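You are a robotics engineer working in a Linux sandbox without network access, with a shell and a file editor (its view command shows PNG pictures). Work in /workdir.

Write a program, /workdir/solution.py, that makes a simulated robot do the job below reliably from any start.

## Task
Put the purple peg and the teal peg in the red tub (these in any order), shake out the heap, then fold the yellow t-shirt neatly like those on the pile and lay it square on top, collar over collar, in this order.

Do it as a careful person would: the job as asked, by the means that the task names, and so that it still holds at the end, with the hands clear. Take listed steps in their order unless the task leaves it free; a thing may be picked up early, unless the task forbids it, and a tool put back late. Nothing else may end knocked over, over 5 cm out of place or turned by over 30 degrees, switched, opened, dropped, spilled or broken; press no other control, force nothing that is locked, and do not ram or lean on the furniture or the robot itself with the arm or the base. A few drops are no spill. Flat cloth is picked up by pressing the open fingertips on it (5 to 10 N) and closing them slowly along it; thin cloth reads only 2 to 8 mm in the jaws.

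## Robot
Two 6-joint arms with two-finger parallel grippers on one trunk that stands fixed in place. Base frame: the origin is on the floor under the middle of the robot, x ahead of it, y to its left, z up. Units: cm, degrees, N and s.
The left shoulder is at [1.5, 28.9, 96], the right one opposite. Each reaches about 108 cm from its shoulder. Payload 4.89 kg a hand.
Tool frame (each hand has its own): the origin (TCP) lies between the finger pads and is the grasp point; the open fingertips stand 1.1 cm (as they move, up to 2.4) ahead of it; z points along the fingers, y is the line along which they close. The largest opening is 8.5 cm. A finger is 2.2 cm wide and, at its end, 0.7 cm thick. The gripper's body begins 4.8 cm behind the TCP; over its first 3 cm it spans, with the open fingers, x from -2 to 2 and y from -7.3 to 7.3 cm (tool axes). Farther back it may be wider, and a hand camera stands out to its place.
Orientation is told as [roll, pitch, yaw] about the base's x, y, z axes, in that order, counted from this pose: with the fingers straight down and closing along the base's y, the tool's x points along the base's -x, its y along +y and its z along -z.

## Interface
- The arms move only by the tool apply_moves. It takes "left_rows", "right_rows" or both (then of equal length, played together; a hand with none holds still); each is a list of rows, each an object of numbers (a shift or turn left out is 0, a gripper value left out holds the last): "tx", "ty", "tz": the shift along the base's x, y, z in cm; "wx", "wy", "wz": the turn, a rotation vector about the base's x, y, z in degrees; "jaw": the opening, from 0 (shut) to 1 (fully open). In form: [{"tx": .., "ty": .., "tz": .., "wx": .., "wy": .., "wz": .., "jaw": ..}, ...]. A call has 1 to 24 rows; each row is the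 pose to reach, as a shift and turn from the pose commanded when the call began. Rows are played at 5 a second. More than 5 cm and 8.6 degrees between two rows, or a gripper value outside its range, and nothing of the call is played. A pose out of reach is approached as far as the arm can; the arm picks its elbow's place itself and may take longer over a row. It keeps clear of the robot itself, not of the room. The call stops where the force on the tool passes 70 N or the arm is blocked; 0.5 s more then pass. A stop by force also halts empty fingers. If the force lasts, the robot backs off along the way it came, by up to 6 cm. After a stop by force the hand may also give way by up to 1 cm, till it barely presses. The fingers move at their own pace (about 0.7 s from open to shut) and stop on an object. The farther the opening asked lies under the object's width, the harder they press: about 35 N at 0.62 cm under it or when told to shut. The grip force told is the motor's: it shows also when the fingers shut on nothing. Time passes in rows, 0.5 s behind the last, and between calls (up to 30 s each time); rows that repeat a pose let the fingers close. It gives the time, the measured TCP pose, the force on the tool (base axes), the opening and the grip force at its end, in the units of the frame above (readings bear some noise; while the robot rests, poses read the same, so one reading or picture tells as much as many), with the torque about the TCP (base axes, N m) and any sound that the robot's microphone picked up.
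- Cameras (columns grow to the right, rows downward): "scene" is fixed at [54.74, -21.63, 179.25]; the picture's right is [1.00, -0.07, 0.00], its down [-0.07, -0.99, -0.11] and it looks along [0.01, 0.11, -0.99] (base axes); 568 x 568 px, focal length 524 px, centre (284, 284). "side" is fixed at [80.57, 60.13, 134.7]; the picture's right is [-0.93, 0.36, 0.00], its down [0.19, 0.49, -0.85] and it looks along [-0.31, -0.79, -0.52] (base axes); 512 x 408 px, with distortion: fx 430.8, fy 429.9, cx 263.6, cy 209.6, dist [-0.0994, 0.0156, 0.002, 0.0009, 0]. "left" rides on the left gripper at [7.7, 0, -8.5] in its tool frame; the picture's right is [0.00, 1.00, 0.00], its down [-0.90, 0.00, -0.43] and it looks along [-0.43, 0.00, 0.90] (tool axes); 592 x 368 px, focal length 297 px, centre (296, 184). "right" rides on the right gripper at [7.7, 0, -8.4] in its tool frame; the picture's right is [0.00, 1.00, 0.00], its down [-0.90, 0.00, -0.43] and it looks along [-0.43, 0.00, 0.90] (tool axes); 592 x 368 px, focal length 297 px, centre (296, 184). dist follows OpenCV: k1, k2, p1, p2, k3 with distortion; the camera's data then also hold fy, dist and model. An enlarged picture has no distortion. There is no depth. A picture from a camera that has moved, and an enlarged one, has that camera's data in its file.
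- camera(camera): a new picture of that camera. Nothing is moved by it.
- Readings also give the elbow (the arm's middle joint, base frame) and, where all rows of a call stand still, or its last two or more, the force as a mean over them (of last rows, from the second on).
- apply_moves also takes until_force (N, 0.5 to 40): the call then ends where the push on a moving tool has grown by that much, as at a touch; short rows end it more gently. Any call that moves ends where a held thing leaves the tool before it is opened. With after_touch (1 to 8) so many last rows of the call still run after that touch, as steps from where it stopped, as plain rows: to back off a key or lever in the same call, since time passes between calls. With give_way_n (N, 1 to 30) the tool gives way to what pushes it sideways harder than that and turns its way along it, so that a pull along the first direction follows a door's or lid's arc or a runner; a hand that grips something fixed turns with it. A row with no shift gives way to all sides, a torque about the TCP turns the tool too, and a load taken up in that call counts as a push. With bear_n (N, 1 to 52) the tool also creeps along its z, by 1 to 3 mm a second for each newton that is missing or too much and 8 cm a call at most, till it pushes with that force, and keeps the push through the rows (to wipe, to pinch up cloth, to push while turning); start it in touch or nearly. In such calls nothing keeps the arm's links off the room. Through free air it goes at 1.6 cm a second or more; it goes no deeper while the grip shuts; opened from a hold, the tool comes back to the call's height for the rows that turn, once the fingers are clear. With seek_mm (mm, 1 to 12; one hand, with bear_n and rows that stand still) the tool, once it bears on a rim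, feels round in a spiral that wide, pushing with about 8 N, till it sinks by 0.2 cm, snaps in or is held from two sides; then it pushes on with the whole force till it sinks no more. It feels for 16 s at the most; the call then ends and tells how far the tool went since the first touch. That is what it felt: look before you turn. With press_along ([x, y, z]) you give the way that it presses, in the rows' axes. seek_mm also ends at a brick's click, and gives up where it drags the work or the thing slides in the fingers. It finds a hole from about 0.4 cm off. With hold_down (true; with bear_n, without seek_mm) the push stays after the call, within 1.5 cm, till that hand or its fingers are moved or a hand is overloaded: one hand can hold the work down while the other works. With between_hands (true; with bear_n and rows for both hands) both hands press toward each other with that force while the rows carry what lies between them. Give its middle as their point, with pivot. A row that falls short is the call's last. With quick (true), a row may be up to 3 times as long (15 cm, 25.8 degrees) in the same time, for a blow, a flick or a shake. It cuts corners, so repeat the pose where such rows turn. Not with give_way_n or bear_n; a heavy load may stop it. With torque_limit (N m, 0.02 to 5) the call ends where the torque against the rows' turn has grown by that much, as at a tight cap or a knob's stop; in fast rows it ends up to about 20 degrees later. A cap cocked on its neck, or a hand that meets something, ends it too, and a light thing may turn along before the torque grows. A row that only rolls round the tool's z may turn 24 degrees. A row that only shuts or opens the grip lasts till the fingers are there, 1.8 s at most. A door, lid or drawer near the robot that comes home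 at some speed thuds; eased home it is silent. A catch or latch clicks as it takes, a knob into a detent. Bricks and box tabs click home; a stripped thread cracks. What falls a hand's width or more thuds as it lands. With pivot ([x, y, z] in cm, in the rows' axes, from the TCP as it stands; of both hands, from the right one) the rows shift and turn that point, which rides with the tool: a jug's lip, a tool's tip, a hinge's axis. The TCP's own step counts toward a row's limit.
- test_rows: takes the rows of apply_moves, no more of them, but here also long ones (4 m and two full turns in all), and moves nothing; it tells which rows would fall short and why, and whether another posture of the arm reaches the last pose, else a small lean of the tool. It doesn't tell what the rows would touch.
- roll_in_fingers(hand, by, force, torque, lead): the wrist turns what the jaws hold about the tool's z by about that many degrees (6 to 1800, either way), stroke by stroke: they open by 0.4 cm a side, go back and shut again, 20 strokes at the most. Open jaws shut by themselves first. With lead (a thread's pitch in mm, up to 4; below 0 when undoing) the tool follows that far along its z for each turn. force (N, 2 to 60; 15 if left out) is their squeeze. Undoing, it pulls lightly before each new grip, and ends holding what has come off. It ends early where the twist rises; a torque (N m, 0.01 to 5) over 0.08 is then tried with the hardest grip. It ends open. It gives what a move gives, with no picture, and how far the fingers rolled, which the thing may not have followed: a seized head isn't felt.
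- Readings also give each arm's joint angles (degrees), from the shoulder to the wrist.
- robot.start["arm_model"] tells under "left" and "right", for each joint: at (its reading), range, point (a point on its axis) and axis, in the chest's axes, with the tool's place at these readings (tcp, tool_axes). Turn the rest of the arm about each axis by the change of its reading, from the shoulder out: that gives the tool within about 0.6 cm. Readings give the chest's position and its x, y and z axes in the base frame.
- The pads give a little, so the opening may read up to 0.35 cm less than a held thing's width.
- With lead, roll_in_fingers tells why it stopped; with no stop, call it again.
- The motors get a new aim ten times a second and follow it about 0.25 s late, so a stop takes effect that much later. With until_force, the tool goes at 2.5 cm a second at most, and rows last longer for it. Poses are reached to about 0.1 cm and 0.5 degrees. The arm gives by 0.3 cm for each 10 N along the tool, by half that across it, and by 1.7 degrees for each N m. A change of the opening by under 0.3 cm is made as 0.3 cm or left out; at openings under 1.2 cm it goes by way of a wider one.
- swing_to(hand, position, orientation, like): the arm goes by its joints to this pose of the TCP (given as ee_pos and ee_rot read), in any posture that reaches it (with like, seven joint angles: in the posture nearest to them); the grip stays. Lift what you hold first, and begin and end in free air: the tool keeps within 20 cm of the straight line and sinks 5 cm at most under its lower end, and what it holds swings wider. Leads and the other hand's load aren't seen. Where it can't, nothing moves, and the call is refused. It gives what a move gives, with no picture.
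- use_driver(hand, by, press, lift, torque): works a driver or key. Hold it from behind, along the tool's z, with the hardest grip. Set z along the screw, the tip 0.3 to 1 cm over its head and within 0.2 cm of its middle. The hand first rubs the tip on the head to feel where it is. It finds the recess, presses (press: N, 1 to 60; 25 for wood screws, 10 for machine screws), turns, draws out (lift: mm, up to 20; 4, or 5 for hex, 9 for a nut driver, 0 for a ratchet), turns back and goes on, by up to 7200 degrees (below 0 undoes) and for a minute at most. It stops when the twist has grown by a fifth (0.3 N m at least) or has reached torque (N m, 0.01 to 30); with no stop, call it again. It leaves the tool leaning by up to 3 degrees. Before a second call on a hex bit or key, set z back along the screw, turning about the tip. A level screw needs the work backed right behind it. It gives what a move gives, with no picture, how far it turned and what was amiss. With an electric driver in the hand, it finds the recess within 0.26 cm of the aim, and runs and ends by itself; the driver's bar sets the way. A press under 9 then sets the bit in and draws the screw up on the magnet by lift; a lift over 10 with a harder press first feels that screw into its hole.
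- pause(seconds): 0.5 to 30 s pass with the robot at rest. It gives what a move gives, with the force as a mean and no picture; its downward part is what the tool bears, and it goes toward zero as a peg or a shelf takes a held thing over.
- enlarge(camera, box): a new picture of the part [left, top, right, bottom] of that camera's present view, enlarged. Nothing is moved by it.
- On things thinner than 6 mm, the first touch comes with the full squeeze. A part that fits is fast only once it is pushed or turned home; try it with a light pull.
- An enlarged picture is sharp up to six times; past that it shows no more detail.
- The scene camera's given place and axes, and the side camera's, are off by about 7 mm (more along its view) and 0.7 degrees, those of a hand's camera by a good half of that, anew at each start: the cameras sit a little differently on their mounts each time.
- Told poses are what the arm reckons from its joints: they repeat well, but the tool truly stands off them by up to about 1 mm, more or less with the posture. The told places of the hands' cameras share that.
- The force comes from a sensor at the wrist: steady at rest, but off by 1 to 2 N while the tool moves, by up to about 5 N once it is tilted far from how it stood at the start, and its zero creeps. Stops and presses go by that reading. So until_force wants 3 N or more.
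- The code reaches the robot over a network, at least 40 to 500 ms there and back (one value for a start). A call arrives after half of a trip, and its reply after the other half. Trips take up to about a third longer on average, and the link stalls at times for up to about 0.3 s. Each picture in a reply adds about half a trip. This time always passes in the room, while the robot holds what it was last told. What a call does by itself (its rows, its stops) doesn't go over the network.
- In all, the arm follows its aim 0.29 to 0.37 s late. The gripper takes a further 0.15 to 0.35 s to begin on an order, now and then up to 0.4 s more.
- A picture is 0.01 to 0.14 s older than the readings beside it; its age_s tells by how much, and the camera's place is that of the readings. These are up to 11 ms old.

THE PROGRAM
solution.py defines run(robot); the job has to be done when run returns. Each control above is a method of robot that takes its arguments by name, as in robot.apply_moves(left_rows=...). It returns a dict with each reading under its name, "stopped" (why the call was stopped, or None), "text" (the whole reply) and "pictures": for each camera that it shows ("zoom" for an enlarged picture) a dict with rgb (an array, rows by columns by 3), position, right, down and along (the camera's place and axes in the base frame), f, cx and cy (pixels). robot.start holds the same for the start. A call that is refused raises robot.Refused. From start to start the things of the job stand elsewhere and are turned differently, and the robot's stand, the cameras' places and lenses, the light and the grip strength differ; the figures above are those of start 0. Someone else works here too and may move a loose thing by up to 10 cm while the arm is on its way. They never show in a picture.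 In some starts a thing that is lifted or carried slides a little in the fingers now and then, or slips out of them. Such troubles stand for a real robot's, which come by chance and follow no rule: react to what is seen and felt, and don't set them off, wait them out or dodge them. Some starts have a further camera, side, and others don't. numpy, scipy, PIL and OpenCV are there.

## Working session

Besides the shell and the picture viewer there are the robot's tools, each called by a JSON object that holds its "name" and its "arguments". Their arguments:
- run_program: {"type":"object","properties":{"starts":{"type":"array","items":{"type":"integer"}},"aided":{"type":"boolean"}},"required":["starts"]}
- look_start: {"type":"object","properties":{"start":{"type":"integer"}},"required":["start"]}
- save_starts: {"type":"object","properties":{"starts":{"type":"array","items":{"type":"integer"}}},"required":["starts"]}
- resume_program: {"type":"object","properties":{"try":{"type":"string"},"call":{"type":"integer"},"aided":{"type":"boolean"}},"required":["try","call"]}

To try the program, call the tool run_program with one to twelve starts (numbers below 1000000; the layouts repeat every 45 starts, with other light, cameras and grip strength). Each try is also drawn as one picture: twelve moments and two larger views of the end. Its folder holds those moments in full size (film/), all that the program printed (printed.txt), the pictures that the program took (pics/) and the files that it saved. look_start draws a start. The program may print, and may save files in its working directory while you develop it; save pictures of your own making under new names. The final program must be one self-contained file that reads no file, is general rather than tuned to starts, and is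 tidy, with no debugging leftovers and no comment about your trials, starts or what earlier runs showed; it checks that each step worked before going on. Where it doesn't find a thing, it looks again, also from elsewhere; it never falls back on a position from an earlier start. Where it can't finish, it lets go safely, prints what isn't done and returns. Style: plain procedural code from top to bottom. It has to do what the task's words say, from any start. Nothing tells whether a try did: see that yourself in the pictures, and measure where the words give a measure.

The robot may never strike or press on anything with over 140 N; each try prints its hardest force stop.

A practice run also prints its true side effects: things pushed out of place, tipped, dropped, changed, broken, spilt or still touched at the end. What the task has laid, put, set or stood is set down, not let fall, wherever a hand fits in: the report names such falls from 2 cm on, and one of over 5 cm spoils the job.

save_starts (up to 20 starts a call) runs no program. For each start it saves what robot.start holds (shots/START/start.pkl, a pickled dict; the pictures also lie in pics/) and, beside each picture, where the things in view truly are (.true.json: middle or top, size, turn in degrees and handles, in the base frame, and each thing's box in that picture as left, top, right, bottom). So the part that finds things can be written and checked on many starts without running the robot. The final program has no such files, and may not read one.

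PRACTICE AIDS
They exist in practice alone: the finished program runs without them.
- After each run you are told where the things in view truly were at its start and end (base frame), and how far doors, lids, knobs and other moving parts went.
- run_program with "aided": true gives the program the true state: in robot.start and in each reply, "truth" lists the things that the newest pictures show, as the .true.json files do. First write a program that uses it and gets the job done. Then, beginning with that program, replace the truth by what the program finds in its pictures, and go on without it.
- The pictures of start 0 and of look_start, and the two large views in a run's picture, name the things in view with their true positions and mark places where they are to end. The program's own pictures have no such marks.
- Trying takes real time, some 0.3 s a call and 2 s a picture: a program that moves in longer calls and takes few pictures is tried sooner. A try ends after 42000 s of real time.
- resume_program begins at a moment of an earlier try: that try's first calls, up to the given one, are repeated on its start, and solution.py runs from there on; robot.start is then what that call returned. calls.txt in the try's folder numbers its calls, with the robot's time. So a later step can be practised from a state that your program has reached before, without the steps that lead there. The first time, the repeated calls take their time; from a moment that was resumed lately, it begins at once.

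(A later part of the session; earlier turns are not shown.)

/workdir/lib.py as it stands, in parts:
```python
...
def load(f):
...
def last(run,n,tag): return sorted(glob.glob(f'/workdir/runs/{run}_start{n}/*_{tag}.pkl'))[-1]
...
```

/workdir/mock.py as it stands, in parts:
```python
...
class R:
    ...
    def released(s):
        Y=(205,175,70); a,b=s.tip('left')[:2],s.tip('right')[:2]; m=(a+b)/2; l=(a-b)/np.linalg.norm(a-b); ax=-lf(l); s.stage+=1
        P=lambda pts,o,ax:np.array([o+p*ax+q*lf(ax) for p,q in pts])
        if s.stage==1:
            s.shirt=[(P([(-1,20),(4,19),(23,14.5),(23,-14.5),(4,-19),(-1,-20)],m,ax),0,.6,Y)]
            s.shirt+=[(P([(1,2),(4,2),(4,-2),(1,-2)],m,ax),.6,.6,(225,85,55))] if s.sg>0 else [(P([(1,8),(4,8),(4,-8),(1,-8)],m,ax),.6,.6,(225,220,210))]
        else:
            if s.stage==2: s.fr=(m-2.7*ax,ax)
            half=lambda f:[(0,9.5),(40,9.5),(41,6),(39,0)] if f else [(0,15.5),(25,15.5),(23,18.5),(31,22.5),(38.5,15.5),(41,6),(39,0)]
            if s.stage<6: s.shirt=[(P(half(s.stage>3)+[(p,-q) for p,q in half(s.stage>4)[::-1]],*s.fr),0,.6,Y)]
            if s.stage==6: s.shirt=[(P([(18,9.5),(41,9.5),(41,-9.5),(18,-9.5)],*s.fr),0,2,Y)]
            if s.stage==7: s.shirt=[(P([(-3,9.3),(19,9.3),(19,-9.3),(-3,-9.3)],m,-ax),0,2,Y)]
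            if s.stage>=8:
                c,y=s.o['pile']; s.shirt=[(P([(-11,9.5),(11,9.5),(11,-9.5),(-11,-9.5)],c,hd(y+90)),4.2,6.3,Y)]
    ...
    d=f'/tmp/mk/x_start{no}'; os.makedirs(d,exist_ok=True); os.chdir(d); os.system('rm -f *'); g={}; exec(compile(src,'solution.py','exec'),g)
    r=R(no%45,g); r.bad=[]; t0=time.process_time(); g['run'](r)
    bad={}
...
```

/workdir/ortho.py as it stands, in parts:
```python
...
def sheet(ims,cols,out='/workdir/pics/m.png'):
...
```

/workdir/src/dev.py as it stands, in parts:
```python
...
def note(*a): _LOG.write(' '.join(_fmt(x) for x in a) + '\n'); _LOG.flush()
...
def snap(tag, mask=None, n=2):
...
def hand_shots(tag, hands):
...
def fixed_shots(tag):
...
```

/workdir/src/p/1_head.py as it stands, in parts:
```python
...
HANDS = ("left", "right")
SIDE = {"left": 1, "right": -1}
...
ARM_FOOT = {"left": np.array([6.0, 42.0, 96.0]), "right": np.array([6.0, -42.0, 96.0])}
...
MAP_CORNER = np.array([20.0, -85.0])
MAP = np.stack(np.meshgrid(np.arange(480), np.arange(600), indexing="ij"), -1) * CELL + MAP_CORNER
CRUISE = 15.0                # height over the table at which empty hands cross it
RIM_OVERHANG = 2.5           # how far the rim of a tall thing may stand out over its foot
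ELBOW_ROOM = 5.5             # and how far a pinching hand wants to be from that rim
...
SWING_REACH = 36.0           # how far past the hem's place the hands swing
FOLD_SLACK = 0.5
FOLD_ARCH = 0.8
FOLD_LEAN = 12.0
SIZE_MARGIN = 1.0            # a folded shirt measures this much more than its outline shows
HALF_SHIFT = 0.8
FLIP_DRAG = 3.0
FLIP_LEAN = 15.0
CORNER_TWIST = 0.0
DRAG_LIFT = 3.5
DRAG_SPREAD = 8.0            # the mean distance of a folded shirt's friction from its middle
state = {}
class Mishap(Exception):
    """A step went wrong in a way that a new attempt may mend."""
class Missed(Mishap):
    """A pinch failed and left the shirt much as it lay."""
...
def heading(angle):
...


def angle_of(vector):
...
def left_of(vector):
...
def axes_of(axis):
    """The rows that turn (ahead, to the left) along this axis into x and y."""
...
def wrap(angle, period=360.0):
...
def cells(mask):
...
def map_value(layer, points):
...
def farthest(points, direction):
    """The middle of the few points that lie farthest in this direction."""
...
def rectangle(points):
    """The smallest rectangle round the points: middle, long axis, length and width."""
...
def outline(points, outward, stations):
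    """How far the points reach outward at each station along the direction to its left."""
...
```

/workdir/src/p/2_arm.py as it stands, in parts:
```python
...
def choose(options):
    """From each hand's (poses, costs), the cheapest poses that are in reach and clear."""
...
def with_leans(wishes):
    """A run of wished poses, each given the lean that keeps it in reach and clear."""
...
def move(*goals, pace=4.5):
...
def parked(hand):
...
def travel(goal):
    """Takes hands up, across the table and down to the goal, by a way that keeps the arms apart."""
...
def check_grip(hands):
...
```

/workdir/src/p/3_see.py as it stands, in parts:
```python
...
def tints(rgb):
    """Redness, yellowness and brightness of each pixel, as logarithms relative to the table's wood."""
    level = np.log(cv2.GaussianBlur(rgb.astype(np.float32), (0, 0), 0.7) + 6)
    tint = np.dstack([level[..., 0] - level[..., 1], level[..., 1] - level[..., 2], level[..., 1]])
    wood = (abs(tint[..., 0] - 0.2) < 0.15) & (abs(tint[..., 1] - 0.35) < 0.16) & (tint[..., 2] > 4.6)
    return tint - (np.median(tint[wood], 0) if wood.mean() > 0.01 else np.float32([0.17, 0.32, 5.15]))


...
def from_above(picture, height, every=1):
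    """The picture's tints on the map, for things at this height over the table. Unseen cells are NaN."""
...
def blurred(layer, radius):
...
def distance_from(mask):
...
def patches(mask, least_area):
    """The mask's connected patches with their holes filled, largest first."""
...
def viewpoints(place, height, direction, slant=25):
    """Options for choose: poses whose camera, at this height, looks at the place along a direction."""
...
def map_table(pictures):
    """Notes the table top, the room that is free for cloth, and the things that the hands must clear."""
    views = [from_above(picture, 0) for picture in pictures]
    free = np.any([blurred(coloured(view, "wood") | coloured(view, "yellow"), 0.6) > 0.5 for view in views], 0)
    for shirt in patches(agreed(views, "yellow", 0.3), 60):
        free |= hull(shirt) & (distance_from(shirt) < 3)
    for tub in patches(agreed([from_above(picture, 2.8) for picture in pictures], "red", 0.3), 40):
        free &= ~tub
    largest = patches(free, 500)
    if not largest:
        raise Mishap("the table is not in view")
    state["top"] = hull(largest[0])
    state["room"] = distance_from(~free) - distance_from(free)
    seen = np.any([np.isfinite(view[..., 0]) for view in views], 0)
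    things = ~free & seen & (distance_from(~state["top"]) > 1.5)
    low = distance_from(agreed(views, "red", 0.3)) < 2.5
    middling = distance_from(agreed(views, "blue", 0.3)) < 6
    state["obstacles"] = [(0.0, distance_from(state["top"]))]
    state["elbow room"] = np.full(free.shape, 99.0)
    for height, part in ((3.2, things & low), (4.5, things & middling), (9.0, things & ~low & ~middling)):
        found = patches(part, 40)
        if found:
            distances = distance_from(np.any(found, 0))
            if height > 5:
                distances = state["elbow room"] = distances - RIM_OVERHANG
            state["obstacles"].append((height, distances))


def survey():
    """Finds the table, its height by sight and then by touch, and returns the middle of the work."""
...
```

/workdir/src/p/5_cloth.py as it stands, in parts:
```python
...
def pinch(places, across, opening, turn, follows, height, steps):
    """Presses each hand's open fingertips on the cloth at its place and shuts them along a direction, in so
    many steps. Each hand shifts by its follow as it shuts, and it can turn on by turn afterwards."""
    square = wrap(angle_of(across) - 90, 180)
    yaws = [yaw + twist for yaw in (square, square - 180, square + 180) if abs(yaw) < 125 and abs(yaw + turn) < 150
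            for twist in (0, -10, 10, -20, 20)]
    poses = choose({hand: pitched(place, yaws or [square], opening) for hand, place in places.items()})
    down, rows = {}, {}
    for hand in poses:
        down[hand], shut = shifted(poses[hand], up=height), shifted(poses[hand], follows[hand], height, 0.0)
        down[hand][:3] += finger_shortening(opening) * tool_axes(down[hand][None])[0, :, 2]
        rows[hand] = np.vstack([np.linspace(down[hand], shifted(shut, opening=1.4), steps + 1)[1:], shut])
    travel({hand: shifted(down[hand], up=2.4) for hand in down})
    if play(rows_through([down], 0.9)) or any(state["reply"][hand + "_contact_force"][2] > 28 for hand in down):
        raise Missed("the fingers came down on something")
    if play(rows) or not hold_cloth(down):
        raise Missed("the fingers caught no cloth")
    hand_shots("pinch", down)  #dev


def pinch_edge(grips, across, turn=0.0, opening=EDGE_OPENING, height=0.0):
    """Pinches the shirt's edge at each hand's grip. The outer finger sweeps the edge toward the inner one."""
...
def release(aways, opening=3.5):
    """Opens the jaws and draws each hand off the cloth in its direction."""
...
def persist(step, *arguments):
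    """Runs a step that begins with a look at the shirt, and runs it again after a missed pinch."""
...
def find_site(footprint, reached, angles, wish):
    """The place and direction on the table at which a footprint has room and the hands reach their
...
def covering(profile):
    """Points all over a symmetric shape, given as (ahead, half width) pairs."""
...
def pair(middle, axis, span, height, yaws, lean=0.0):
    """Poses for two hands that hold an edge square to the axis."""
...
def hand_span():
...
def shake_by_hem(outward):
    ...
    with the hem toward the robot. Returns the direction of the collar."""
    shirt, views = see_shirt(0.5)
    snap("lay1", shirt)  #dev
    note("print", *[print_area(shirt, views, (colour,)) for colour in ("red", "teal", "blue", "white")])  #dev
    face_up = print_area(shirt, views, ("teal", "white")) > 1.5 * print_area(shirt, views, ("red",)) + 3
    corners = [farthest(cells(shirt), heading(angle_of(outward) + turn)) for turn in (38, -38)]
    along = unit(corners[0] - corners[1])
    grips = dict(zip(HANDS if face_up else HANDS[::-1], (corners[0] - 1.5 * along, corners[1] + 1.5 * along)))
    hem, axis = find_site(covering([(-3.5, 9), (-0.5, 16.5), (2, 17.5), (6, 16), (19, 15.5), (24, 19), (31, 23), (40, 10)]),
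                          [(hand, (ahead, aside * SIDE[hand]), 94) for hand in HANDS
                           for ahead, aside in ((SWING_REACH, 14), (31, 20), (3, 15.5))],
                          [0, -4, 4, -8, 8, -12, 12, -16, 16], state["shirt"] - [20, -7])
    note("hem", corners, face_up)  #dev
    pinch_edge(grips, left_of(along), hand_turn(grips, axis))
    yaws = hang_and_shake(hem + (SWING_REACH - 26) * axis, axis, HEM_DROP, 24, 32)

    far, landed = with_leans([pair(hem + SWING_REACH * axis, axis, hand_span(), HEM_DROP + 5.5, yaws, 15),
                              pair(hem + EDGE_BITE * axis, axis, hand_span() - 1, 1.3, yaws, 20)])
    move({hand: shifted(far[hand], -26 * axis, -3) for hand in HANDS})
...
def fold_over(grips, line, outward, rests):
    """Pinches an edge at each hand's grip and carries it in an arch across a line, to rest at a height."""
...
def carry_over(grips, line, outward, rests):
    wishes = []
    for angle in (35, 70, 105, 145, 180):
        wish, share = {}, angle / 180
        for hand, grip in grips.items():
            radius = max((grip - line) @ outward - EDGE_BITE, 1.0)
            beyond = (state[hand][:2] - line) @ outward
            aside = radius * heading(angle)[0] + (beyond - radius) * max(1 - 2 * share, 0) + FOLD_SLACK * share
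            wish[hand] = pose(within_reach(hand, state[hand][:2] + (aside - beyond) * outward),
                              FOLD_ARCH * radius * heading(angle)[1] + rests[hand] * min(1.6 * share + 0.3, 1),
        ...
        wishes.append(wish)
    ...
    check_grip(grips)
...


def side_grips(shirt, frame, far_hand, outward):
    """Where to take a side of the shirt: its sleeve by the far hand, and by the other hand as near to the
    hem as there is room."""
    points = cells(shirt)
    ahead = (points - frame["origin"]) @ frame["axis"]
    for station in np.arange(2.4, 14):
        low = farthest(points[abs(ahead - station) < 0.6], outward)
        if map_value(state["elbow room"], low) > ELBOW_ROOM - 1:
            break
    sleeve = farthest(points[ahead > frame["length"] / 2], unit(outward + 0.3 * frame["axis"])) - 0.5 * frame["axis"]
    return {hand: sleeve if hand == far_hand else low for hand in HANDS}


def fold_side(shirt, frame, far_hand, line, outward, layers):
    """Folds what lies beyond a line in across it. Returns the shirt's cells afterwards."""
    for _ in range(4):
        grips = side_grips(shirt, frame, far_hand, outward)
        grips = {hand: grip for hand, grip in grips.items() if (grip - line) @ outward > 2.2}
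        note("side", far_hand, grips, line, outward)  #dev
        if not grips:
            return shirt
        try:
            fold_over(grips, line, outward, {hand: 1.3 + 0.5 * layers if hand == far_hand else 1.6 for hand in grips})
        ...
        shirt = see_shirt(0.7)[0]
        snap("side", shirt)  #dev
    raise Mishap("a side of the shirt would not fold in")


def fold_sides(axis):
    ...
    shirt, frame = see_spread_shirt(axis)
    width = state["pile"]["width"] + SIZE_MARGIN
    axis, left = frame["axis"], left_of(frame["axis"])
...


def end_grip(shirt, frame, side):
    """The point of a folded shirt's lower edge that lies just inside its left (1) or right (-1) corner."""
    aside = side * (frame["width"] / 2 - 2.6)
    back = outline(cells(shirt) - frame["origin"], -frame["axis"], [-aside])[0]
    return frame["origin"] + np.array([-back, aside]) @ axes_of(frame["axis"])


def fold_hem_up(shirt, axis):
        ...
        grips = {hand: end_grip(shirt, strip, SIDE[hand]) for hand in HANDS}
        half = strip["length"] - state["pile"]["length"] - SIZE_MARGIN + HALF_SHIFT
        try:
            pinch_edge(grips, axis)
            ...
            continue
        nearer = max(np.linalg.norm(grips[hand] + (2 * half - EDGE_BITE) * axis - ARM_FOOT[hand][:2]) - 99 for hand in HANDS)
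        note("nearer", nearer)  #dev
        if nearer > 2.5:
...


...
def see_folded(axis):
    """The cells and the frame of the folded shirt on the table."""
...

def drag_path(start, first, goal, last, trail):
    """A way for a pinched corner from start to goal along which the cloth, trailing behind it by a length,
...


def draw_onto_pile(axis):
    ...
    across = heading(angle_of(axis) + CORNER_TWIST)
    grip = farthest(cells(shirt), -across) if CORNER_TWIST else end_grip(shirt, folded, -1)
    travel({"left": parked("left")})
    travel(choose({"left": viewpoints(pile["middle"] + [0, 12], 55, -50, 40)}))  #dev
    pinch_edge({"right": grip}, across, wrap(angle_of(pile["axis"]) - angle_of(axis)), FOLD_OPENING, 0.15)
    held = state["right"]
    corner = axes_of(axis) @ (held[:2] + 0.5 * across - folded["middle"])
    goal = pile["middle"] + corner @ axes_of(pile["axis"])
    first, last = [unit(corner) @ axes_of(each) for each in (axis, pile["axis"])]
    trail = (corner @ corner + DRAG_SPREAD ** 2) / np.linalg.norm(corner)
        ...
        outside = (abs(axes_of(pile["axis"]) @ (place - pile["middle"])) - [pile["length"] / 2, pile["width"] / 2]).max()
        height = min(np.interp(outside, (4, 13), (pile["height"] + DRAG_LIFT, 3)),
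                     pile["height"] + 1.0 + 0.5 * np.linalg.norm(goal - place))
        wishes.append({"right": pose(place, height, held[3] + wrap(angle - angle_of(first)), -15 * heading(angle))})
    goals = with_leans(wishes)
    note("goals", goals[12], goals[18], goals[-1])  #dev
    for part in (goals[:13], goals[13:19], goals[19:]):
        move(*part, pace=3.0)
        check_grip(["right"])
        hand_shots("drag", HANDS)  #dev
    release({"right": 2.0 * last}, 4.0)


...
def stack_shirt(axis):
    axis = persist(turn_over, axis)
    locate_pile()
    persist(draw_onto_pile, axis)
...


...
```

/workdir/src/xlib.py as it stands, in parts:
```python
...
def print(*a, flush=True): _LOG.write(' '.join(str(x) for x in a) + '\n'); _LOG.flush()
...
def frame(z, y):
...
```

View /workdir/pics/m.png

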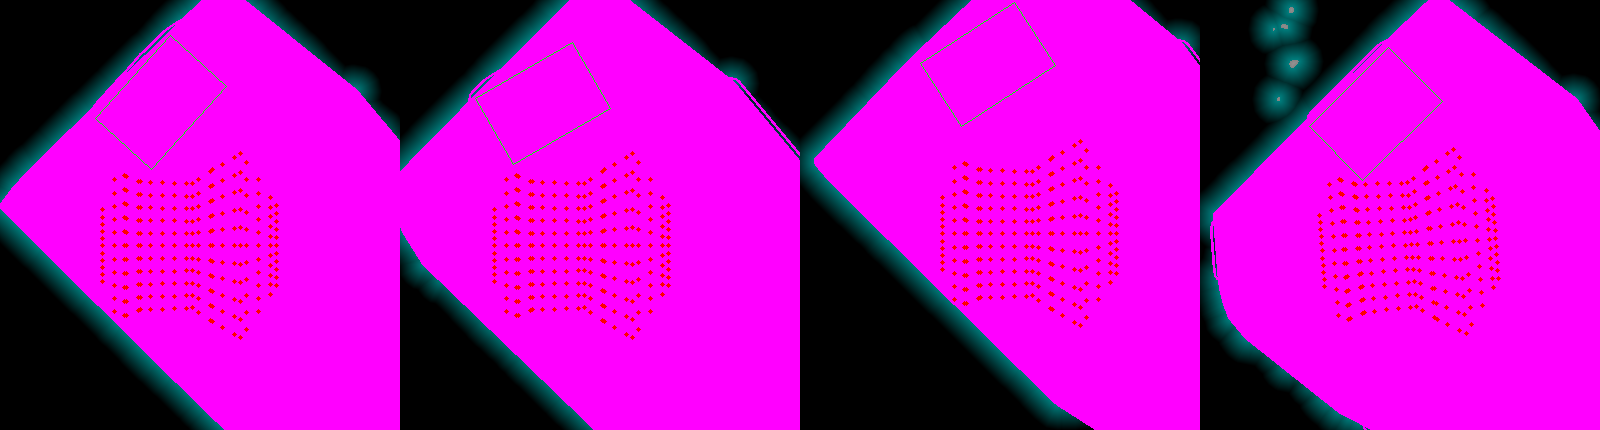

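```bash
cd /workdir; sed -i 's/for h, d in state\[.obstacles.\]: im/for h, d in state["obstacles"][-1:]: im/' src/dev.py; cat > /tmp/mp.py <<'E'
import sys; sys.path.insert(0,'/workdir')
from lib import *
from ortho import sheet
ims=[]
for n in sys.argv[2].split(','):
    d,ps=load(last(sys.argv[1],n,'survey')); d2,ps2=load(last(sys.argv[1],n,'heap')); map_table(ps+ps2)
    t=load(last(sys.argv[1],n,'lay2'))[0]['truth'].get('small washing basket')
    p=dict(ps[0]); p['tint']=p['rgb'].astype('f4'); v=from_above(p,0); p=dict(ps[1]); p['tint']=p['rgb'].astype('f4'); v2=from_above(p,0)
    im=np.nan_to_num(np.where(np.isfinite(v),v,v2)).astype('u1')
    im[abs(state['room'])<0.3]=(0,0,255); im[abs(state['elbow room'])<0.15]=(255,0,255)
    if t:
        box=cv2.boxPoints((tuple(t['centre'][:2]),tuple(t['size'][:2]),t['yaw']))
        cv2.polylines(im,[((box-MAP_CORNER)*4)[:,::-1].astype('i4').copy()],True,(0,255,0))
        print(n,'elbow room at true corners',map_value(state['elbow room'],box))
    ims.append(np.ascontiguousarray(np.rot90(im)[70:520,20:420]))
sheet(ims,4)
E
python3 /tmp/mp.py 012 90,97,100,93,91,96,104,107
```

```text
90 elbow room at true corners [-2.5 -1.7 -1.5 -0.2]
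97 elbow room at true corners [-1.1 -2.5 -1.8  1.3]
100 elbow room at true corners [-1.1 -2.5 -0.5  1.3]
93 elbow room at true corners [-2.2 -2.   0.1  1.8]
91 elbow room at true corners [-2.5 -1.8 -0.8 -0.6]
96 elbow room at true corners [-2.5 -2.5 -1.3  0.8]
104 elbow room at true corners [-0.8 -2.5 -1.2  1. ]
107 elbow room at true corners [-2.5 -1.8 -0.8 -0.5]
```

View /workdir/pics/m.png

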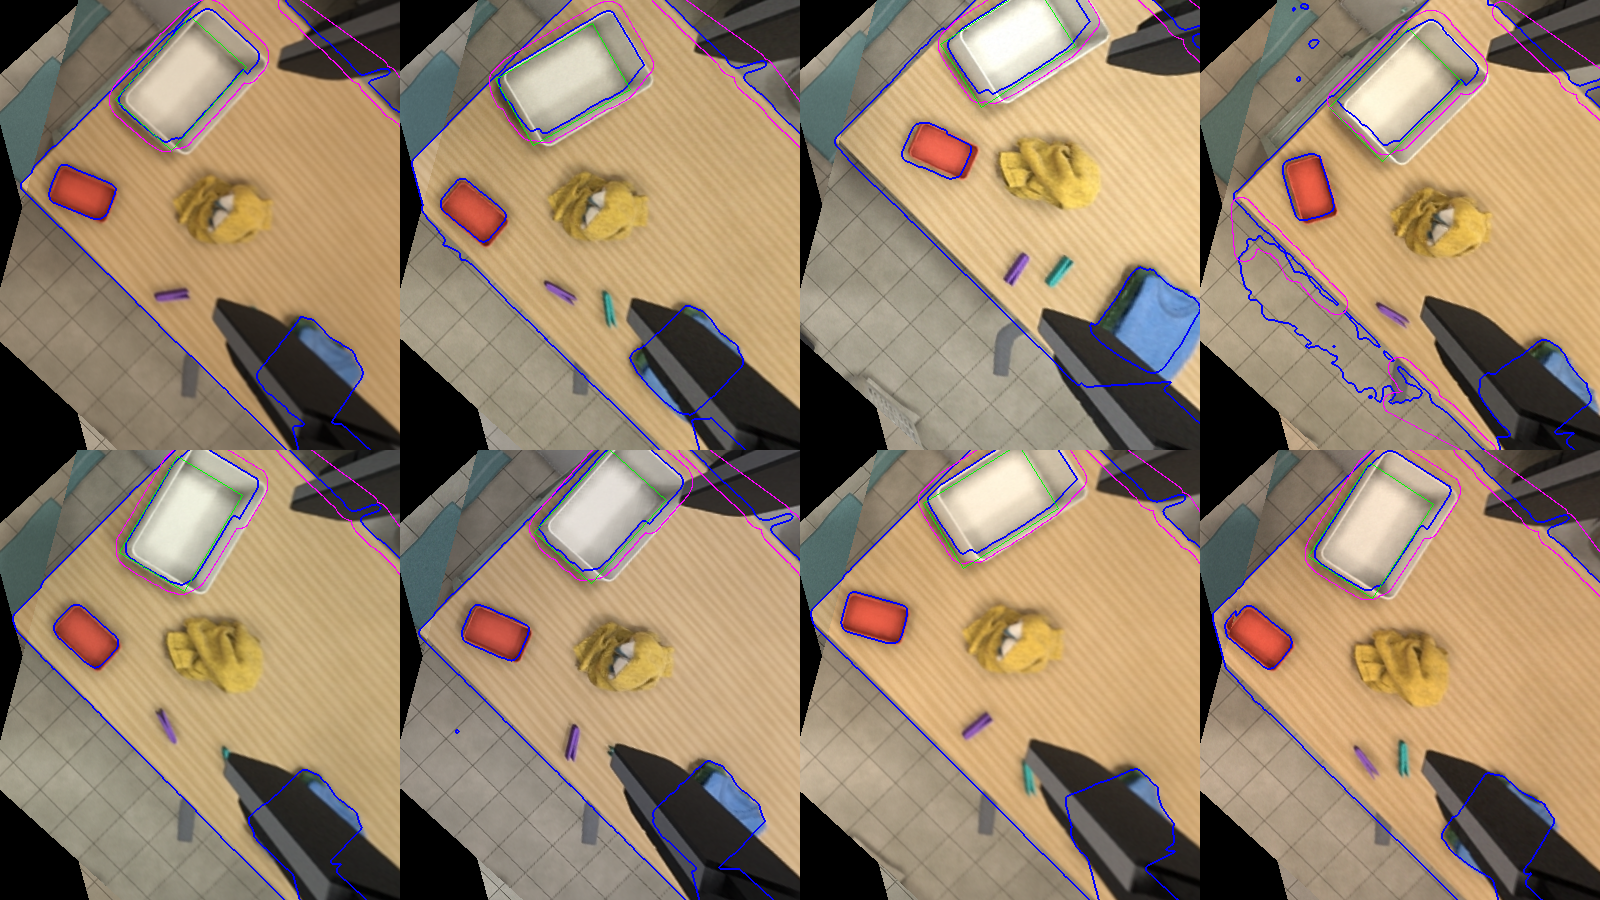

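```bash
cd /workdir; cat > /tmp/fl.py <<'E'
import sys; sys.path.insert(0,'/workdir')
from lib import *
for f in sorted(glob.glob('/workdir/runs/01[12]_start*/*survey.pkl')):
    n=f.split('start')[-1].split('/')[0]; run=f.split('/')[-2][:3]
    d,ps=load(f)
    try: d2,ps2=load(last(run,n,'heap'))
    except Exception: continue
    H=np.array(d2['truth']['yellow t-shirt']['centre'][:2]); c=H+[-49,7]; u=(MAP-c)@heading(-45); v=(MAP-c)@heading(45)
    floor=(v<-9)&(v>-25)&(u>10)&(u<60); wood=(v>8)&(v<50)&(u>25)&(u<80)
    out=[]
    for p in ps+ps2:
        t=from_above(p,0); t=np.dstack([blurred(t[...,i],0.4) for i in range(3)]); ok=np.isfinite(t[...,0]); w=wood&ok&(abs(t[...,0])<.16)&(abs(t[...,1])<.2); fl=floor&ok&(t[...,2]>-.9)
        s=t[...,0]+t[...,1]
        if fl.sum()>200: out.append('y %.2f/%.2f s %.2f/%.2f'%(np.percentile(t[...,1][fl],90),np.percentile(t[...,1][w],2),np.percentile(s[fl],90),np.percentile(s[w],2)))
    print(run,n,' | '.join(out))
E
python3 /tmp/fl.py
```

```text
011 45 y -0.17/-0.03 s -0.28/-0.03 | y -0.14/-0.02 s -0.21/-0.06 | y -0.17/-0.02 s -0.28/-0.03
011 46 y -0.17/-0.03 s -0.28/-0.05 | y -0.14/-0.02 s -0.21/-0.04 | y -0.17/-0.02 s -0.28/-0.03
011 48 y -0.18/-0.03 s -0.22/-0.09 | y -0.14/-0.02 s -0.22/-0.03 | y -0.17/-0.02 s -0.28/-0.07
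011 49 y -0.17/-0.02 s -0.28/-0.04 | y -0.16/-0.03 s -0.26/-0.04 | y -0.17/-0.02 s -0.27/-0.03
011 51 y -0.18/-0.02 s -0.29/-0.05 | y -0.14/-0.02 s -0.22/-0.04 | y -0.18/-0.02 s -0.29/-0.04
011 52 y -0.18/-0.03 s -0.28/-0.08 | y -0.14/-0.03 s -0.22/-0.06 | y -0.17/-0.02 s -0.28/-0.03
011 54 y -0.17/-0.02 s -0.27/-0.03 | y -0.14/-0.04 s -0.22/-0.08 | y -0.17/-0.01 s -0.26/-0.03
011 55 y -0.17/-0.02 s -0.26/-0.03 | y -0.15/-0.04 s -0.22/-0.06 | y -0.17/-0.02 s -0.26/-0.03
011 56 y -0.16/-0.02 s -0.27/-0.03 | y -0.10/0.00 s -0.14/-0.00 | y -0.17/-0.02 s -0.27/-0.03
011 59 y -0.18/-0.02 s -0.29/-0.03 | y -0.15/-0.02 s -0.24/-0.03 | y -0.19/-0.02 s -0.30/-0.03
011 61 y -0.17/-0.04 s -0.28/-0.07 | y -0.18/-0.02 s -0.28/-0.04 | y -0.17/-0.01 s -0.28/-0.02
012 100 y -0.16/-0.02 s -0.26/-0.03 | y -0.13/-0.02 s -0.20/-0.05 | y -0.16/-0.02 s -0.27/-0.03
012 101 y -0.17/-0.02 s -0.28/-0.03 | y -0.15/-0.02 s -0.23/-0.04 | y -0.18/-0.02 s -0.29/-0.03
012 104 y -0.17/-0.03 s -0.27/-0.04 | y -0.14/-0.02 s -0.21/-0.03 | y -0.18/-0.02 s -0.29/-0.03
012 107 y -0.18/-0.02 s -0.29/-0.04 | y -0.15/-0.02 s -0.23/-0.03 | y -0.18/-0.02 s -0.29/-0.03
012 90 y -0.17/-0.02 s -0.27/-0.03 | y -0.14/-0.02 s -0.21/-0.04 | y -0.18/-0.02 s -0.28/-0.03
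012 91 y -0.18/-0.03 s -0.27/-0.04 | y -0.14/-0.02 s -0.22/-0.03 | y -0.18/-0.02 s -0.29/-0.03
012 92 y -0.17/-0.02 s -0.27/-0.04 | y -0.14/-0.02 s -0.22/-0.03 | y -0.17/-0.02 s -0.28/-0.03
012 93 y -0.17/-0.02 s -0.27/-0.03 | y -0.10/0.00 s -0.14/0.00 | y -0.17/-0.02 s -0.26/-0.06
012 94 y -0.17/-0.03 s -0.28/-0.04 | y -0.16/-0.03 s -0.26/-0.04 | y -0.17/-0.02 s -0.27/-0.03
012 96 y -0.17/-0.02 s -0.27/-0.03 | y -0.13/-0.02 s -0.20/-0.04 | y -0.17/-0.02 s -0.28/-0.03
012 97 y -0.17/-0.03 s -0.28/-0.05 | y -0.14/-0.02 s -0.22/-0.07 | y -0.17/-0.02 s -0.28/-0.03
012 99 y -0.18/-0.02 s -0.29/-0.03 | y -0.14/-0.02 s -0.23/-0.03 | y -0.18/-0.02 s -0.28/-0.03
```

```bash
cd /workdir; for n in 90 91 92 93 94 96 97 99 100 101 104 107; do echo -n "$n "; grep -E '^site' runs/012_start$n/log.txt | sed -n 2p | tr '\n' ' '; grep -E '^frame' runs/012_start$n/log.txt | cut -c1-50 | tr '\n' ' ';  grep -E '^first' runs/012_start$n/log.txt | tr '\n' ' '; echo; done; grep -A12 '^hem' runs/012_start100/log.txt | cut -c1-250;  grep -A9 '^strip' runs/012_start104/log.txt | cut -c1-250
```

```text
90 site 0.8999 [59. -9.] 0 frame {origin:[59.5 -9. ] axis:<0.0> width:31.5 le 
91 site 0.514 [60. -7.] 0 frame {origin:[60.2 -7.7] axis:<1.4> width:30.28 l first edge 8.245 88.1 17.72 
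92 site 0.7817 [62. -5.] 0 frame {origin:[62.9 -4.2] axis:<-0.8> width:30.11  first edge 8.913 85.74 18.17 
93 site 2.405 [ 64. -10.] 4 frame {origin:[63.6 -9.6] axis:<3.7> width:31.42 l first edge 8.69 92.94 18.01 
94 site 0.5057 [ 54. -17.] 0 frame {origin:[ 53.  -17.3] axis:<0.5> width:30.7  first edge 8.63 89.04 17.93 
96 site 1.186 [63. -4.] 0 frame {origin:[63.5 -3.6] axis:<2.3> width:31.68 l first edge 9.223 90.62 18.31 
97 site 0.3269 [57. -9.] 0 frame {origin:[57.2 -9.4] axis:<0.6> width:31.62 l 
99 site 0.4914 [59. -9.] 0 frame {origin:[58.  -9.7] axis:<0.2> width:30.81 l first edge 8.899 89.51 18.36 
100 site 8.336 [69. -6.] 0 frame {origin:[68.  -6.7] axis:<0.1> width:31.09 l first edge 9.986 90.38 18.15 
101 site 1.439 [64.  1.] 0 frame {origin:[63.4  1.8] axis:<-1.1> width:30.46  first edge 9.441 86.65 18.58 
104 site 0.2261 [57. -5.] 0 frame {origin:[57.5 -4.9] axis:<-3.4> width:31.55  first edge 10.02 85.62 18.52 
107 site 0.1324 [54. -7.] 0 frame {origin:[53.8 -6.3] axis:<-1.9> width:30.76  first edge 8.662 88.1 18.42 
hem [[63.7  0.2] [92.6  1.6]] True
  . travel<pinch n24  clk 127.2 real 1605 | [65.3 -0.3 76.2 -6.7  3.7 -0.2] F[ 0.3 -0.4  0.3] w4.20 | [91.4  0.9 76.4  2.7 12.2  0.7] F[ 0.3 -0.5 -0.3] w4.16  
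  . pinch<pinch_edge n3  clk 128.7 real 1640 | [65.3 -0.4 74.  -6.7  3.8 -0.4] F[-0.8 -0.2  4.1] w4.20 | [91.4  0.9 74.2  2.7 12.2  0.6] F[ 0.6 -0.3  3.2] w4.20  
  . pinch<pinch_edge n5  clk 135.8 real 1971 | [65.4 -1.8 74.3 -6.8  3.6 -0.3] F[-1.2 -1.   4.6] w0.44 | [91.5 -0.5 74.4  2.9 12.1  0.5] F[-0.1 -1.5  3.2] w0.40  
  . hang_and_shake<shake_by_hem n18  clk 140.3 real 2189 | [ 79.    6.6 116.5 -99.9  20.   -4.8] F[-1.  -0.4  0.4] w0.36 | [ 79.  -18.6 116.4 -90.2  15.1   4.6] F[ 1.1 -0.3 -0.8] w0.36  
  . draw_taut<hang_and_shake n7 {until_force:3} clk 142.4 real 2271 | [ 79.    8.6 116.4 -99.9  20.1  -4.8] F[-1.1 -2.6  0.7] w0.36 | [ 79.  -20.7 116.5 -90.1  15.1   4.7] F[ 0.4  1.9 -0.2] w0.36 stopped in row 7 (left hand): the force on the tool ch
  . hang_and_shake<shake_by_hem n10 {quick:True} clk 145.8 real 2400 | [ 79.    8.7 116.5 -99.9  20.1  -4.8] F[-1.6 -2.8  0.8] w0.36 | [ 79.  -20.7 116.4 -90.1  15.1   4.7] F[ 1.   1.6 -0.6] w0.36  
  . shake_by_hem<persist n5  clk 147.7 real 2470 | [ 79.    8.7 116.  -99.7  60.2  -9.8] F[-2.4 -0.7  1.5] w0.36 | [ 79.  -20.7 116.  -90.   50.    5.1] F[2.3 0.6 1. ] w0.36  
swing {left:[ 105.     8.7  119.  -100.    60.   -10.     0. ] right:[105.  -20.7 119.  -90.   50.    5.    0. ]} {left:[  71.7    8.2   75.3 -100.    35.    -5.     0. ] right:[ 71.7 -20.2  75.3 -90.   30.    0.    0. ]} [0 0]
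  . shake_by_hem<persist n14 {quick:True} clk 151.6 real 2626 | [  71.7    8.2   75.3 -100.    35.2   -5.2] F[-1.5  0.   1. ] w0.36 | [ 71.7 -20.1  75.2 -90.   30.    0.2] F[ 2.2 -0.6  0. ] w0.36  
  . release<shake_by_hem n1  clk 153 real 2683 | [ 71.8   8.2  75.8 -99.9  34.6  -5.1] F[ 0.5 -0.8 12.3] w3.28 | [ 71.7 -20.2  75.3 -90.   30.    0.2] F[ 0.7 -1.4  0.2] w3.56  
  . release<shake_by_hem n11  clk 156.1 real 2767 | [  69.7    8.2   80.3 -100.    15.1   -4.9] F[-0.7 -0.4  0.7] w3.48 | [ 69.8 -20.1  80.2 -90.   30.    0.3] F[ 1.2 -1.7  0.5] w3.56  
  . travel<look n18  clk 160.6 real 2787 | [ 71.3   5.5 122.9 -32.9   9.9  -6.6] F[-0.5 -0.4  0.5] w8.52 | [ 74.2 -15.7 122.4  33.1   7.7   4.8] F[ 0.1 -0.2  0.3] w8.52  
strip {origin:[57.  -3.6] axis:<-3.7> width:17.9 length:42.76 middle:[78.3 -5. ] sides:[9.119 9.127] area:757.9}
  . travel<pinch n11  clk 199.5 real 3988 | [ 57.5   2.7  76.2 -93.5   0.    0.2] F[-0.6  0.5  0.9] w4.25 | [ 57.3 -10.   76.2  86.3   0.1  -0.3] F[0.2 0.1 0.2] w4.20  
  . pinch<pinch_edge n3  clk 200.9 real 4025 | [ 57.6   2.7  74.1 -93.4   0.5   0.1] F[0.5 0.1 8.6] w4.28 | [ 57.4 -10.   74.1  86.2   0.6  -0.2] F[ 0.2 -0.3  7.3] w4.25  
  . pinch<pinch_edge n5  clk 207.6 real 4286 | [ 59.1   2.6  74.4 -93.5   0.    0.2] F[-0.9 -0.7 10.2] w0.40 | [ 58.8 -10.   74.4  86.2   0.3  -0. ] F[-2.5  0.5  7.1] w0.45  
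nearer 0.8302
  . carry_over<fold_hem_up n20  clk 212.5 real 4486 | [ 96.7   0.2  76.8 -93.6  17.6  -9.2] F[-0.7 -0.6  1.1] w0.35 | [ 95.3 -12.4  76.9  86.1   3.   15.4] F[-0.4  0.9  0.7] w0.45  
  . release<carry_over n1  clk 214.1 real 4547 | [ 96.7   0.2  76.8 -93.6  17.6  -9.2] F[-0.4  0.   1.6] w3.05 | [ 95.3 -12.4  76.8  86.1   3.   15.4] F[-0.2  0.8  0.6] w3.05  
  . release<carry_over n4  clk 215.8 real 4603 | [100.6  -0.   81.7 -93.4  27.7 -14.1] F[-1.1  0.1  1.1] w3.05 | [ 99.2 -12.7  81.8  86.2  13.   15.6] F[-0.7  0.5  0.2] w3.05  
  . travel<look n11  clk 218.8 real 4661 | [ 77.3   2.  114.4 -32.7   7.5  -4.8] F[-0.6 -0.4  0.6] w8.47 | [ 77.3 -13.3 114.5  33.    7.4   4.8] F[ 0.1  0.2 -0.3] w8.53  
bundle {origin:[79.  -4.9] axis:<-2.6> width:18.43 length:21.6 middle:[89.8 -5.4] sides:[9.388 9.32] area:382.5}
```

```bash
cd /workdir; cp -r src/p /tmp/p_012; python3 - <<'E'
import re
def sub(f,a,b):
    p='src/p/'+f; s=open(p).read(); assert s.count(a)==1,(f,a,s.count(a)); open(p,'w').write(s.replace(a,b))
sub('3_see.py','''    return tint - (np.median(tint[wood], 0) if wood.mean() > 0.01 else np.float32([0.17, 0.32, 5.15]))
''','''    if wood.mean() < 0.01:
        return tint - np.float32([0.17, 0.32, 5.15])
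    wood &= tint[..., 1] > np.percentile(tint[wood][:, 1], 80) - 0.08
    return tint - np.median(tint[wood], 0)
''')
sub('3_see.py','''    state["elbow room"] = np.full(free.shape, 99.0)
    for height, part in ((3.2, things & low), (4.5, things & middling), (9.0, things & ~low & ~middling)):
        found = patches(part, 40)
        if found:
            distances = distance_from(np.any(found, 0))
            if height > 5:
                distances = state["elbow room"] = distances - RIM_OVERHANG
            state["obstacles"].append((height, distances))
''','''    for height, part in ((3.2, things & low), (4.5, things & middling)):
        found = patches(part, 40)
        if found:
            state["obstacles"].append((height, distance_from(np.any(found, 0))))
    state["elbow room"] = np.full(free.shape, 99.0)
    for tall in patches(things & ~low & ~middling, 40):
        box = rectangle(cells(tall))
        beyond = abs((MAP - box["middle"]) @ axes_of(box["axis"]).T) - [box["length"] / 2, box["width"] / 2]
        rim = (beyond.max(-1) < RIM_OVERHANG) & (distance_from(tall) < 5)
        state["elbow room"] = np.minimum(state["elbow room"], distance_from(rim))
    state["obstacles"].append((9.0, state["elbow room"]))
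''')
sub('1_head.py','RIM_OVERHANG = 2.5 ','RIM_OVERHANG = 1.5 ')
sub('1_head.py','''FOLD_SLACK = 0.5
''','')
sub('1_head.py','''SIZE_MARGIN = 1.0            # a folded shirt measures this much more than its outline shows
HALF_SHIFT = 0.8
''','''WIDTH_MARGIN = 0.2
LENGTH_MARGIN = 0.7
FLIP = "H"
SHOULDER_OPENING = 6.0
FACINGS = [150, 140, 160, 130, 170, 180]
''')
sub('1_head.py','DRAG_LIFT = 3.5','DRAG_LIFT = 9.0')
f='5_cloth.py'
sub(f,'''for twist in (0, -10, 10, -20, 20)]
''','''for twist in (0, -10, 10, -20, 20, -30, 30, -40, 40)]
    if len(places) == 1:
        travel({hand: parked(hand) for hand in HANDS if hand not in places})
''')
sub(f,'''        raise Missed("the fingers came down on something")
''','''        state["elbow room"] -= 1.0
        raise Missed("the fingers came down on something")
''')
sub(f,'''covering([(-3.5, 9), (-0.5, 16.5), (2, 17.5), (6, 16), (19, 15.5), (24, 19), (31, 23), (40, 10)]),
                          [(hand, (ahead, aside * SIDE[hand]), 94) for hand in HANDS
                           for ahead, aside in ((SWING_REACH, 14), (31, 20), (3, 15.5))],''',
'''covering([(-2.5, 8), (-0.5, 16), (2, 17), (6, 16), (19, 15.5), (24, 19), (30, 23), (36, 23), (41, 10)]),
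                          [(hand, (ahead, aside * SIDE[hand]), 97) for hand in HANDS
                           for ahead, aside in ((SWING_REACH, 14), (32, 20), (3, 15.5))],''')
sub(f,'''            aside = radius * heading(angle)[0] + (beyond - radius) * max(1 - 2 * share, 0) + FOLD_SLACK * share
''','''            slack = np.interp(radius, (4, 10), (-0.5, 0.6))
            aside = radius * heading(angle)[0] + (beyond - radius) * max(1 - 2 * share, 0) + slack * share
''')
sub(f,'''    for _ in range(4):
        grips = side_grips(shirt, frame, far_hand, outward)
        grips = {hand: grip for hand, grip in grips.items() if (grip - line) @ outward > 2.2}
        note("side", far_hand, grips, line, outward)  #dev
        if not grips:
            return shirt
''','''    for attempts_left in range(4, -1, -1):
        grips = side_grips(shirt, frame, far_hand, outward)
        grips = {hand: grip for hand, grip in grips.items() if (grip - line) @ outward > 2.2}
        note("side", far_hand, grips, line, outward)  #dev
        if not grips:
            return shirt
        if not attempts_left:
            raise Mishap("a side of the shirt would not fold in")
''')
sub(f,'''        snap("side", shirt)  #dev
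    raise Mishap("a side of the shirt would not fold in")
''','''        snap("side", shirt)  #dev
''')
sub(f,'''    for station in np.arange(2.4, 14):
        low = farthest(points[abs(ahead - station) < 0.6], outward)
        if map_value(state["elbow room"], low) > ELBOW_ROOM - 1:
            break
''','''    edge = np.array([farthest(points[abs(ahead - station) < 0.6], outward) for station in np.arange(2.4, 6)])
    low = edge[np.minimum(map_value(state["elbow room"], edge), ELBOW_ROOM).argmax()]
''')
sub(f,'''as near to the
    hem as there is room."""''','''near the hem,
    where there is room."""''')
sub(f,'state["pile"]["width"] + SIZE_MARGIN','state["pile"]["width"] + WIDTH_MARGIN')
sub(f,'''def end_grip(shirt, frame, side):
    """The point of a folded shirt's lower edge that lies just inside its left (1) or right (-1) corner."""
    aside = side * (frame["width"] / 2 - 2.6)
    back = outline(cells(shirt) - frame["origin"], -frame["axis"], [-aside])[0]
    return frame["origin"] + np.array([-back, aside]) @ axes_of(frame["axis"])
''','''def end_grip(shirt, frame, side, end=-1):
    """The point of a folded shirt's lower (-1) or upper (1) edge just inside its left (1) or right (-1) corner."""
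    aside = side * (frame["width"] / 2 - 2.3)
    reach = outline(cells(shirt) - frame["origin"], end * frame["axis"], [end * aside])[0]
    return frame["origin"] + np.array([end * reach, aside]) @ axes_of(frame["axis"])
''')
sub(f,'''        half = strip["length"] - state["pile"]["length"] - SIZE_MARGIN + HALF_SHIFT
''','''        half = strip["length"] - state["pile"]["length"] - LENGTH_MARGIN
        if FLIP == "C":
            state["shirt"] = strip["middle"]
            fold_over({hand: end_grip(shirt, strip, SIDE[hand], 1) for hand in HANDS}, strip["origin"] + half * axis, axis,
                      dict.fromkeys(HANDS, 2.4))
            state["shirt"] = strip["origin"] + 10 * axis
            return -axis
''')
sub(f,'''- ARM_FOOT[hand][:2]) - 99 for hand in HANDS)''','''- ARM_FOOT[hand][:2])
                     for hand in HANDS) - (92 if FLIP == "H" else 99)''')
sub(f,'''def drag_path(''','''def turn_by_collar(axis):
    """Lifts the folded shirt by its shoulders and the hem that lies on them, and lays it down front up.
    Returns the new direction of the collar."""
    shirt, folded = see_folded(axis)
    axis, length = folded["axis"], folded["length"]
    edge, facing = find_site(covering([(-2, 10), (length + 3, 10)]),
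                             [("left", (length, -7), 88), ("right", (length, 7), 88), ("right", (2, -7), 90)],
                             FACINGS, state["pile"]["middle"] + [-16, 32])
    turn = wrap(angle_of(-facing) - angle_of(axis))
    pinch_edge({hand: end_grip(shirt, folded, SIDE[hand], 1) for hand in HANDS}, axis, turn, SHOULDER_OPENING, 0.15)
    start, span = (state["left"][:2] + state["right"][:2]) / 2, hand_span()
    yaws = {hand: state[hand][3] for hand in HANDS}
    wishes = [pair(start - back * axis, axis, span, height, yaws) for back, height in ((0.5, 6), (4, 13), (10, length))]
    yaws = {hand: yaws[hand] + turn for hand in HANDS}
    wishes += [pair(edge + ahead * facing, -facing, span, height, yaws, lean)
               for ahead, height, lean in ((-1, length, 0), (8, 15, 8), (length - 6, 8, 15), (length - 3, 2.4, 20))]
    goals = with_leans(wishes)
    note("flip", turn, goals[3], goals[-1])  #dev
    move(*goals[:4], pace=3.0)
    check_grip(HANDS)
    fixed_shots("flip")  #dev
    move(*goals[4:], pace=2.5)
    check_grip(HANDS)
    release(dict.fromkeys(HANDS, 3.0 * facing), 3.5)
    state["shirt"] = edge + length / 2 * facing
    return facing


def drag_path(''')
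sub(f,'''    grip = farthest(cells(shirt), -across) if CORNER_TWIST else end_grip(shirt, folded, -1)
    travel({"left": parked("left")})
    travel(choose({"left": viewpoints(pile["middle"] + [0, 12], 55, -50, 40)}))  #dev
''','''    grip = farthest(cells(shirt), -across) if CORNER_TWIST else end_grip(shirt, folded, -1)
    if CORNER_TWIST > 60:
        grip = farthest(cells(shirt)[abs((cells(shirt) - folded["origin"]) @ axis - 3.5) < 0.6], -left_of(axis))
''')
sub(f,'''    corner = axes_of(axis) @ (held[:2] + 0.5 * across - folded["middle"])
''','''    corner = axes_of(axis) @ (held[:2] + 0.5 * across - folded["middle"])
''')
sub(f,'''    goal = pile["middle"] + corner @ axes_of(pile["axis"])
''','''    goal = pile["middle"] + (corner - [0.6, 0]) @ axes_of(pile["axis"])
''')
sub(f,'''        height = min(np.interp(outside, (4, 13), (pile["height"] + DRAG_LIFT, 3)),
                     pile["height"] + 1.0 + 0.5 * np.linalg.norm(goal - place))
''','''        height = min(np.interp(outside, (6, 9 + DRAG_LIFT), (pile["height"] + DRAG_LIFT, 5)),
                     pile["height"] + 1.2 + 1.6 * np.linalg.norm(goal - place))
''')
sub(f,'''    for part in (goals[:13], goals[13:19], goals[19:]):
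        move(*part, pace=3.0)
        check_grip(["right"])
        hand_shots("drag", HANDS)  #dev
''','''    cuts = [int(np.argmax([np.linalg.norm(each["right"][:2] - goal) < far for each in goals])) for far in (24, 10)]
    for part in (goals[:cuts[0]], goals[cuts[0]:cuts[1]], goals[cuts[1]:]):
        move(*part, pace=3.0)
        check_grip(["right"])
        travel({"left": np.array([66, 12, 120, -50, 22, -25, 8.5])})  #dev
        hand_shots("drag", ["left"])  #dev
''')
sub(f,'''    axis = persist(turn_over, axis)
''','''    if FLIP != "C":
        axis = persist(turn_over if FLIP == "F" else turn_by_collar, axis)
''')
E
python3 - <<'E'
s=open('/workdir/mock.py').read()
s=s.replace("""            if s.stage==6: s.shirt=[(P([(18,9.5),(41,9.5),(41,-9.5),(18,-9.5)],*s.fr),0,2,Y)]
            if s.stage==7: s.shirt=[(P([(-3,9.3),(19,9.3),(19,-9.3),(-3,-9.3)],m,-ax),0,2,Y)]
""","""            if s.stage==6 and s.g['FLIP']=='C': s.stage=7
            if s.stage==6: s.shirt=[(P([(-17,9),(4,9),(4,-9),(-17,-9)],m,ax),0,2,Y)]
            if s.stage==7: s.shirt=[(P([(-3,9.3),(19,9.3),(19,-9.3),(-3,-9.3)],m,-ax if s.g['FLIP']=='F' else ax),0,2,Y)]
""").replace("""    r=R(no%45,g);""","""    g.update(eval(os.environ.get('V','{}'))); r=R(no%45,g);""")
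open('/workdir/mock.py','w').write(s)
E
./build.sh dev; python3 /tmp/mp.py 012 90,97,100,93,91,96,104,107; ./mockall.sh; grep -h -E '^(path|site)' /tmp/mk/x_start{3,10,11,0,4}/log.txt
```

```text
1337 solution.py
90 elbow room at true corners [0. 0. 0. 0.]
97 elbow room at true corners [0. 0. 0. 0.]
100 elbow room at true corners [0. 0. 0. 0.]
93 elbow room at true corners [0. 0. 0. 0.]
91 elbow room at true corners [0. 0. 0. 0.]
96 elbow room at true corners [0. 0. 0. 0.]
104 elbow room at true corners [0. 0. 0. 0.]
107 elbow room at true corners [0. 0. 0. 0.]
start 0 sim 235 cpu 5.0 stage 8 {('travel', 5): [1.0, 0.0, 0.0]}
start 1 sim 239 cpu 4.8 stage 8 {}
start 2 sim 237 cpu 4.8 stage 8 {}
start 3 sim 239 cpu 4.7 stage 8 {('pinch', 1): [0.0, 1.2, 0.0]}
start 4 sim 245 cpu 4.8 stage 8 {}
start 5 sim 235 cpu 4.8 stage 8 {}
start 6 sim 236 cpu 5.1 stage 8 {}
start 7 sim 230 cpu 4.6 stage 8 {}
start 8 sim 237 cpu 4.8 stage 8 {}
start 9 sim 240 cpu 4.8 stage 8 {}
start 10 sim 242 cpu 5.4 stage 8 {}
start 11 sim 238 cpu 4.8 stage 8 {}
start 12 sim 238 cpu 4.7 stage 8 {('pinch', 3): [0.0, 1.2, 0.0]}
start 13 sim 238 cpu 5.0 stage 8 {}
start 14 sim 232 cpu 4.8 stage 8 {}
start 15 sim 241 cpu 4.9 stage 8 {('feel', 0): [0.0, 0.0, 2.6], ('pinch', 2): [0.0, 1.7, 0.0], ('pinch', 3): [0.0, 1.5, 0.0]}
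start 16 sim 243 cpu 4.9 stage 8 {}
start 17 sim 237 cpu 4.8 stage 8 {}
start 18 sim 238 cpu 4.9 stage 8 {}
start 19 sim 239 cpu 5.0 stage 8 {}
site 1.526 [ 77. -20.] 90
site 1.604 [ 64. -13.] 8
site 0.1422 [ 90. -19.] 150
path miss 6.01 slant 48.45 48.45 reach 105.5
site 3.866 [ 79. -23.] 90
site 8.242 [69.  1.] -12
site 0.5976 [ 87. -12.] 150
path miss 9.201 slant 55.54 18.83 reach 105.5
site 1.183 [ 75. -18.] 90
site 0.5677 [64.  3.] 0
site 0.498 [84. -6.] 150
path miss 14.47 slant 60.97 59.65 reach 105.5
site 0.3514 [ 73. -21.] 90
site 1.26 [61. -9.] 8
site 0.09538 [ 86. -14.] 150
path miss 0.8514 slant 37.99 16.25 reach 98.44
site 0.3944 [ 71. -23.] 90
site 0.5167 [ 55. -16.] 0
site 0.01913 [ 83. -24.] 150
path miss 1.176 slant 35.02 33.41 reach 100.4
```

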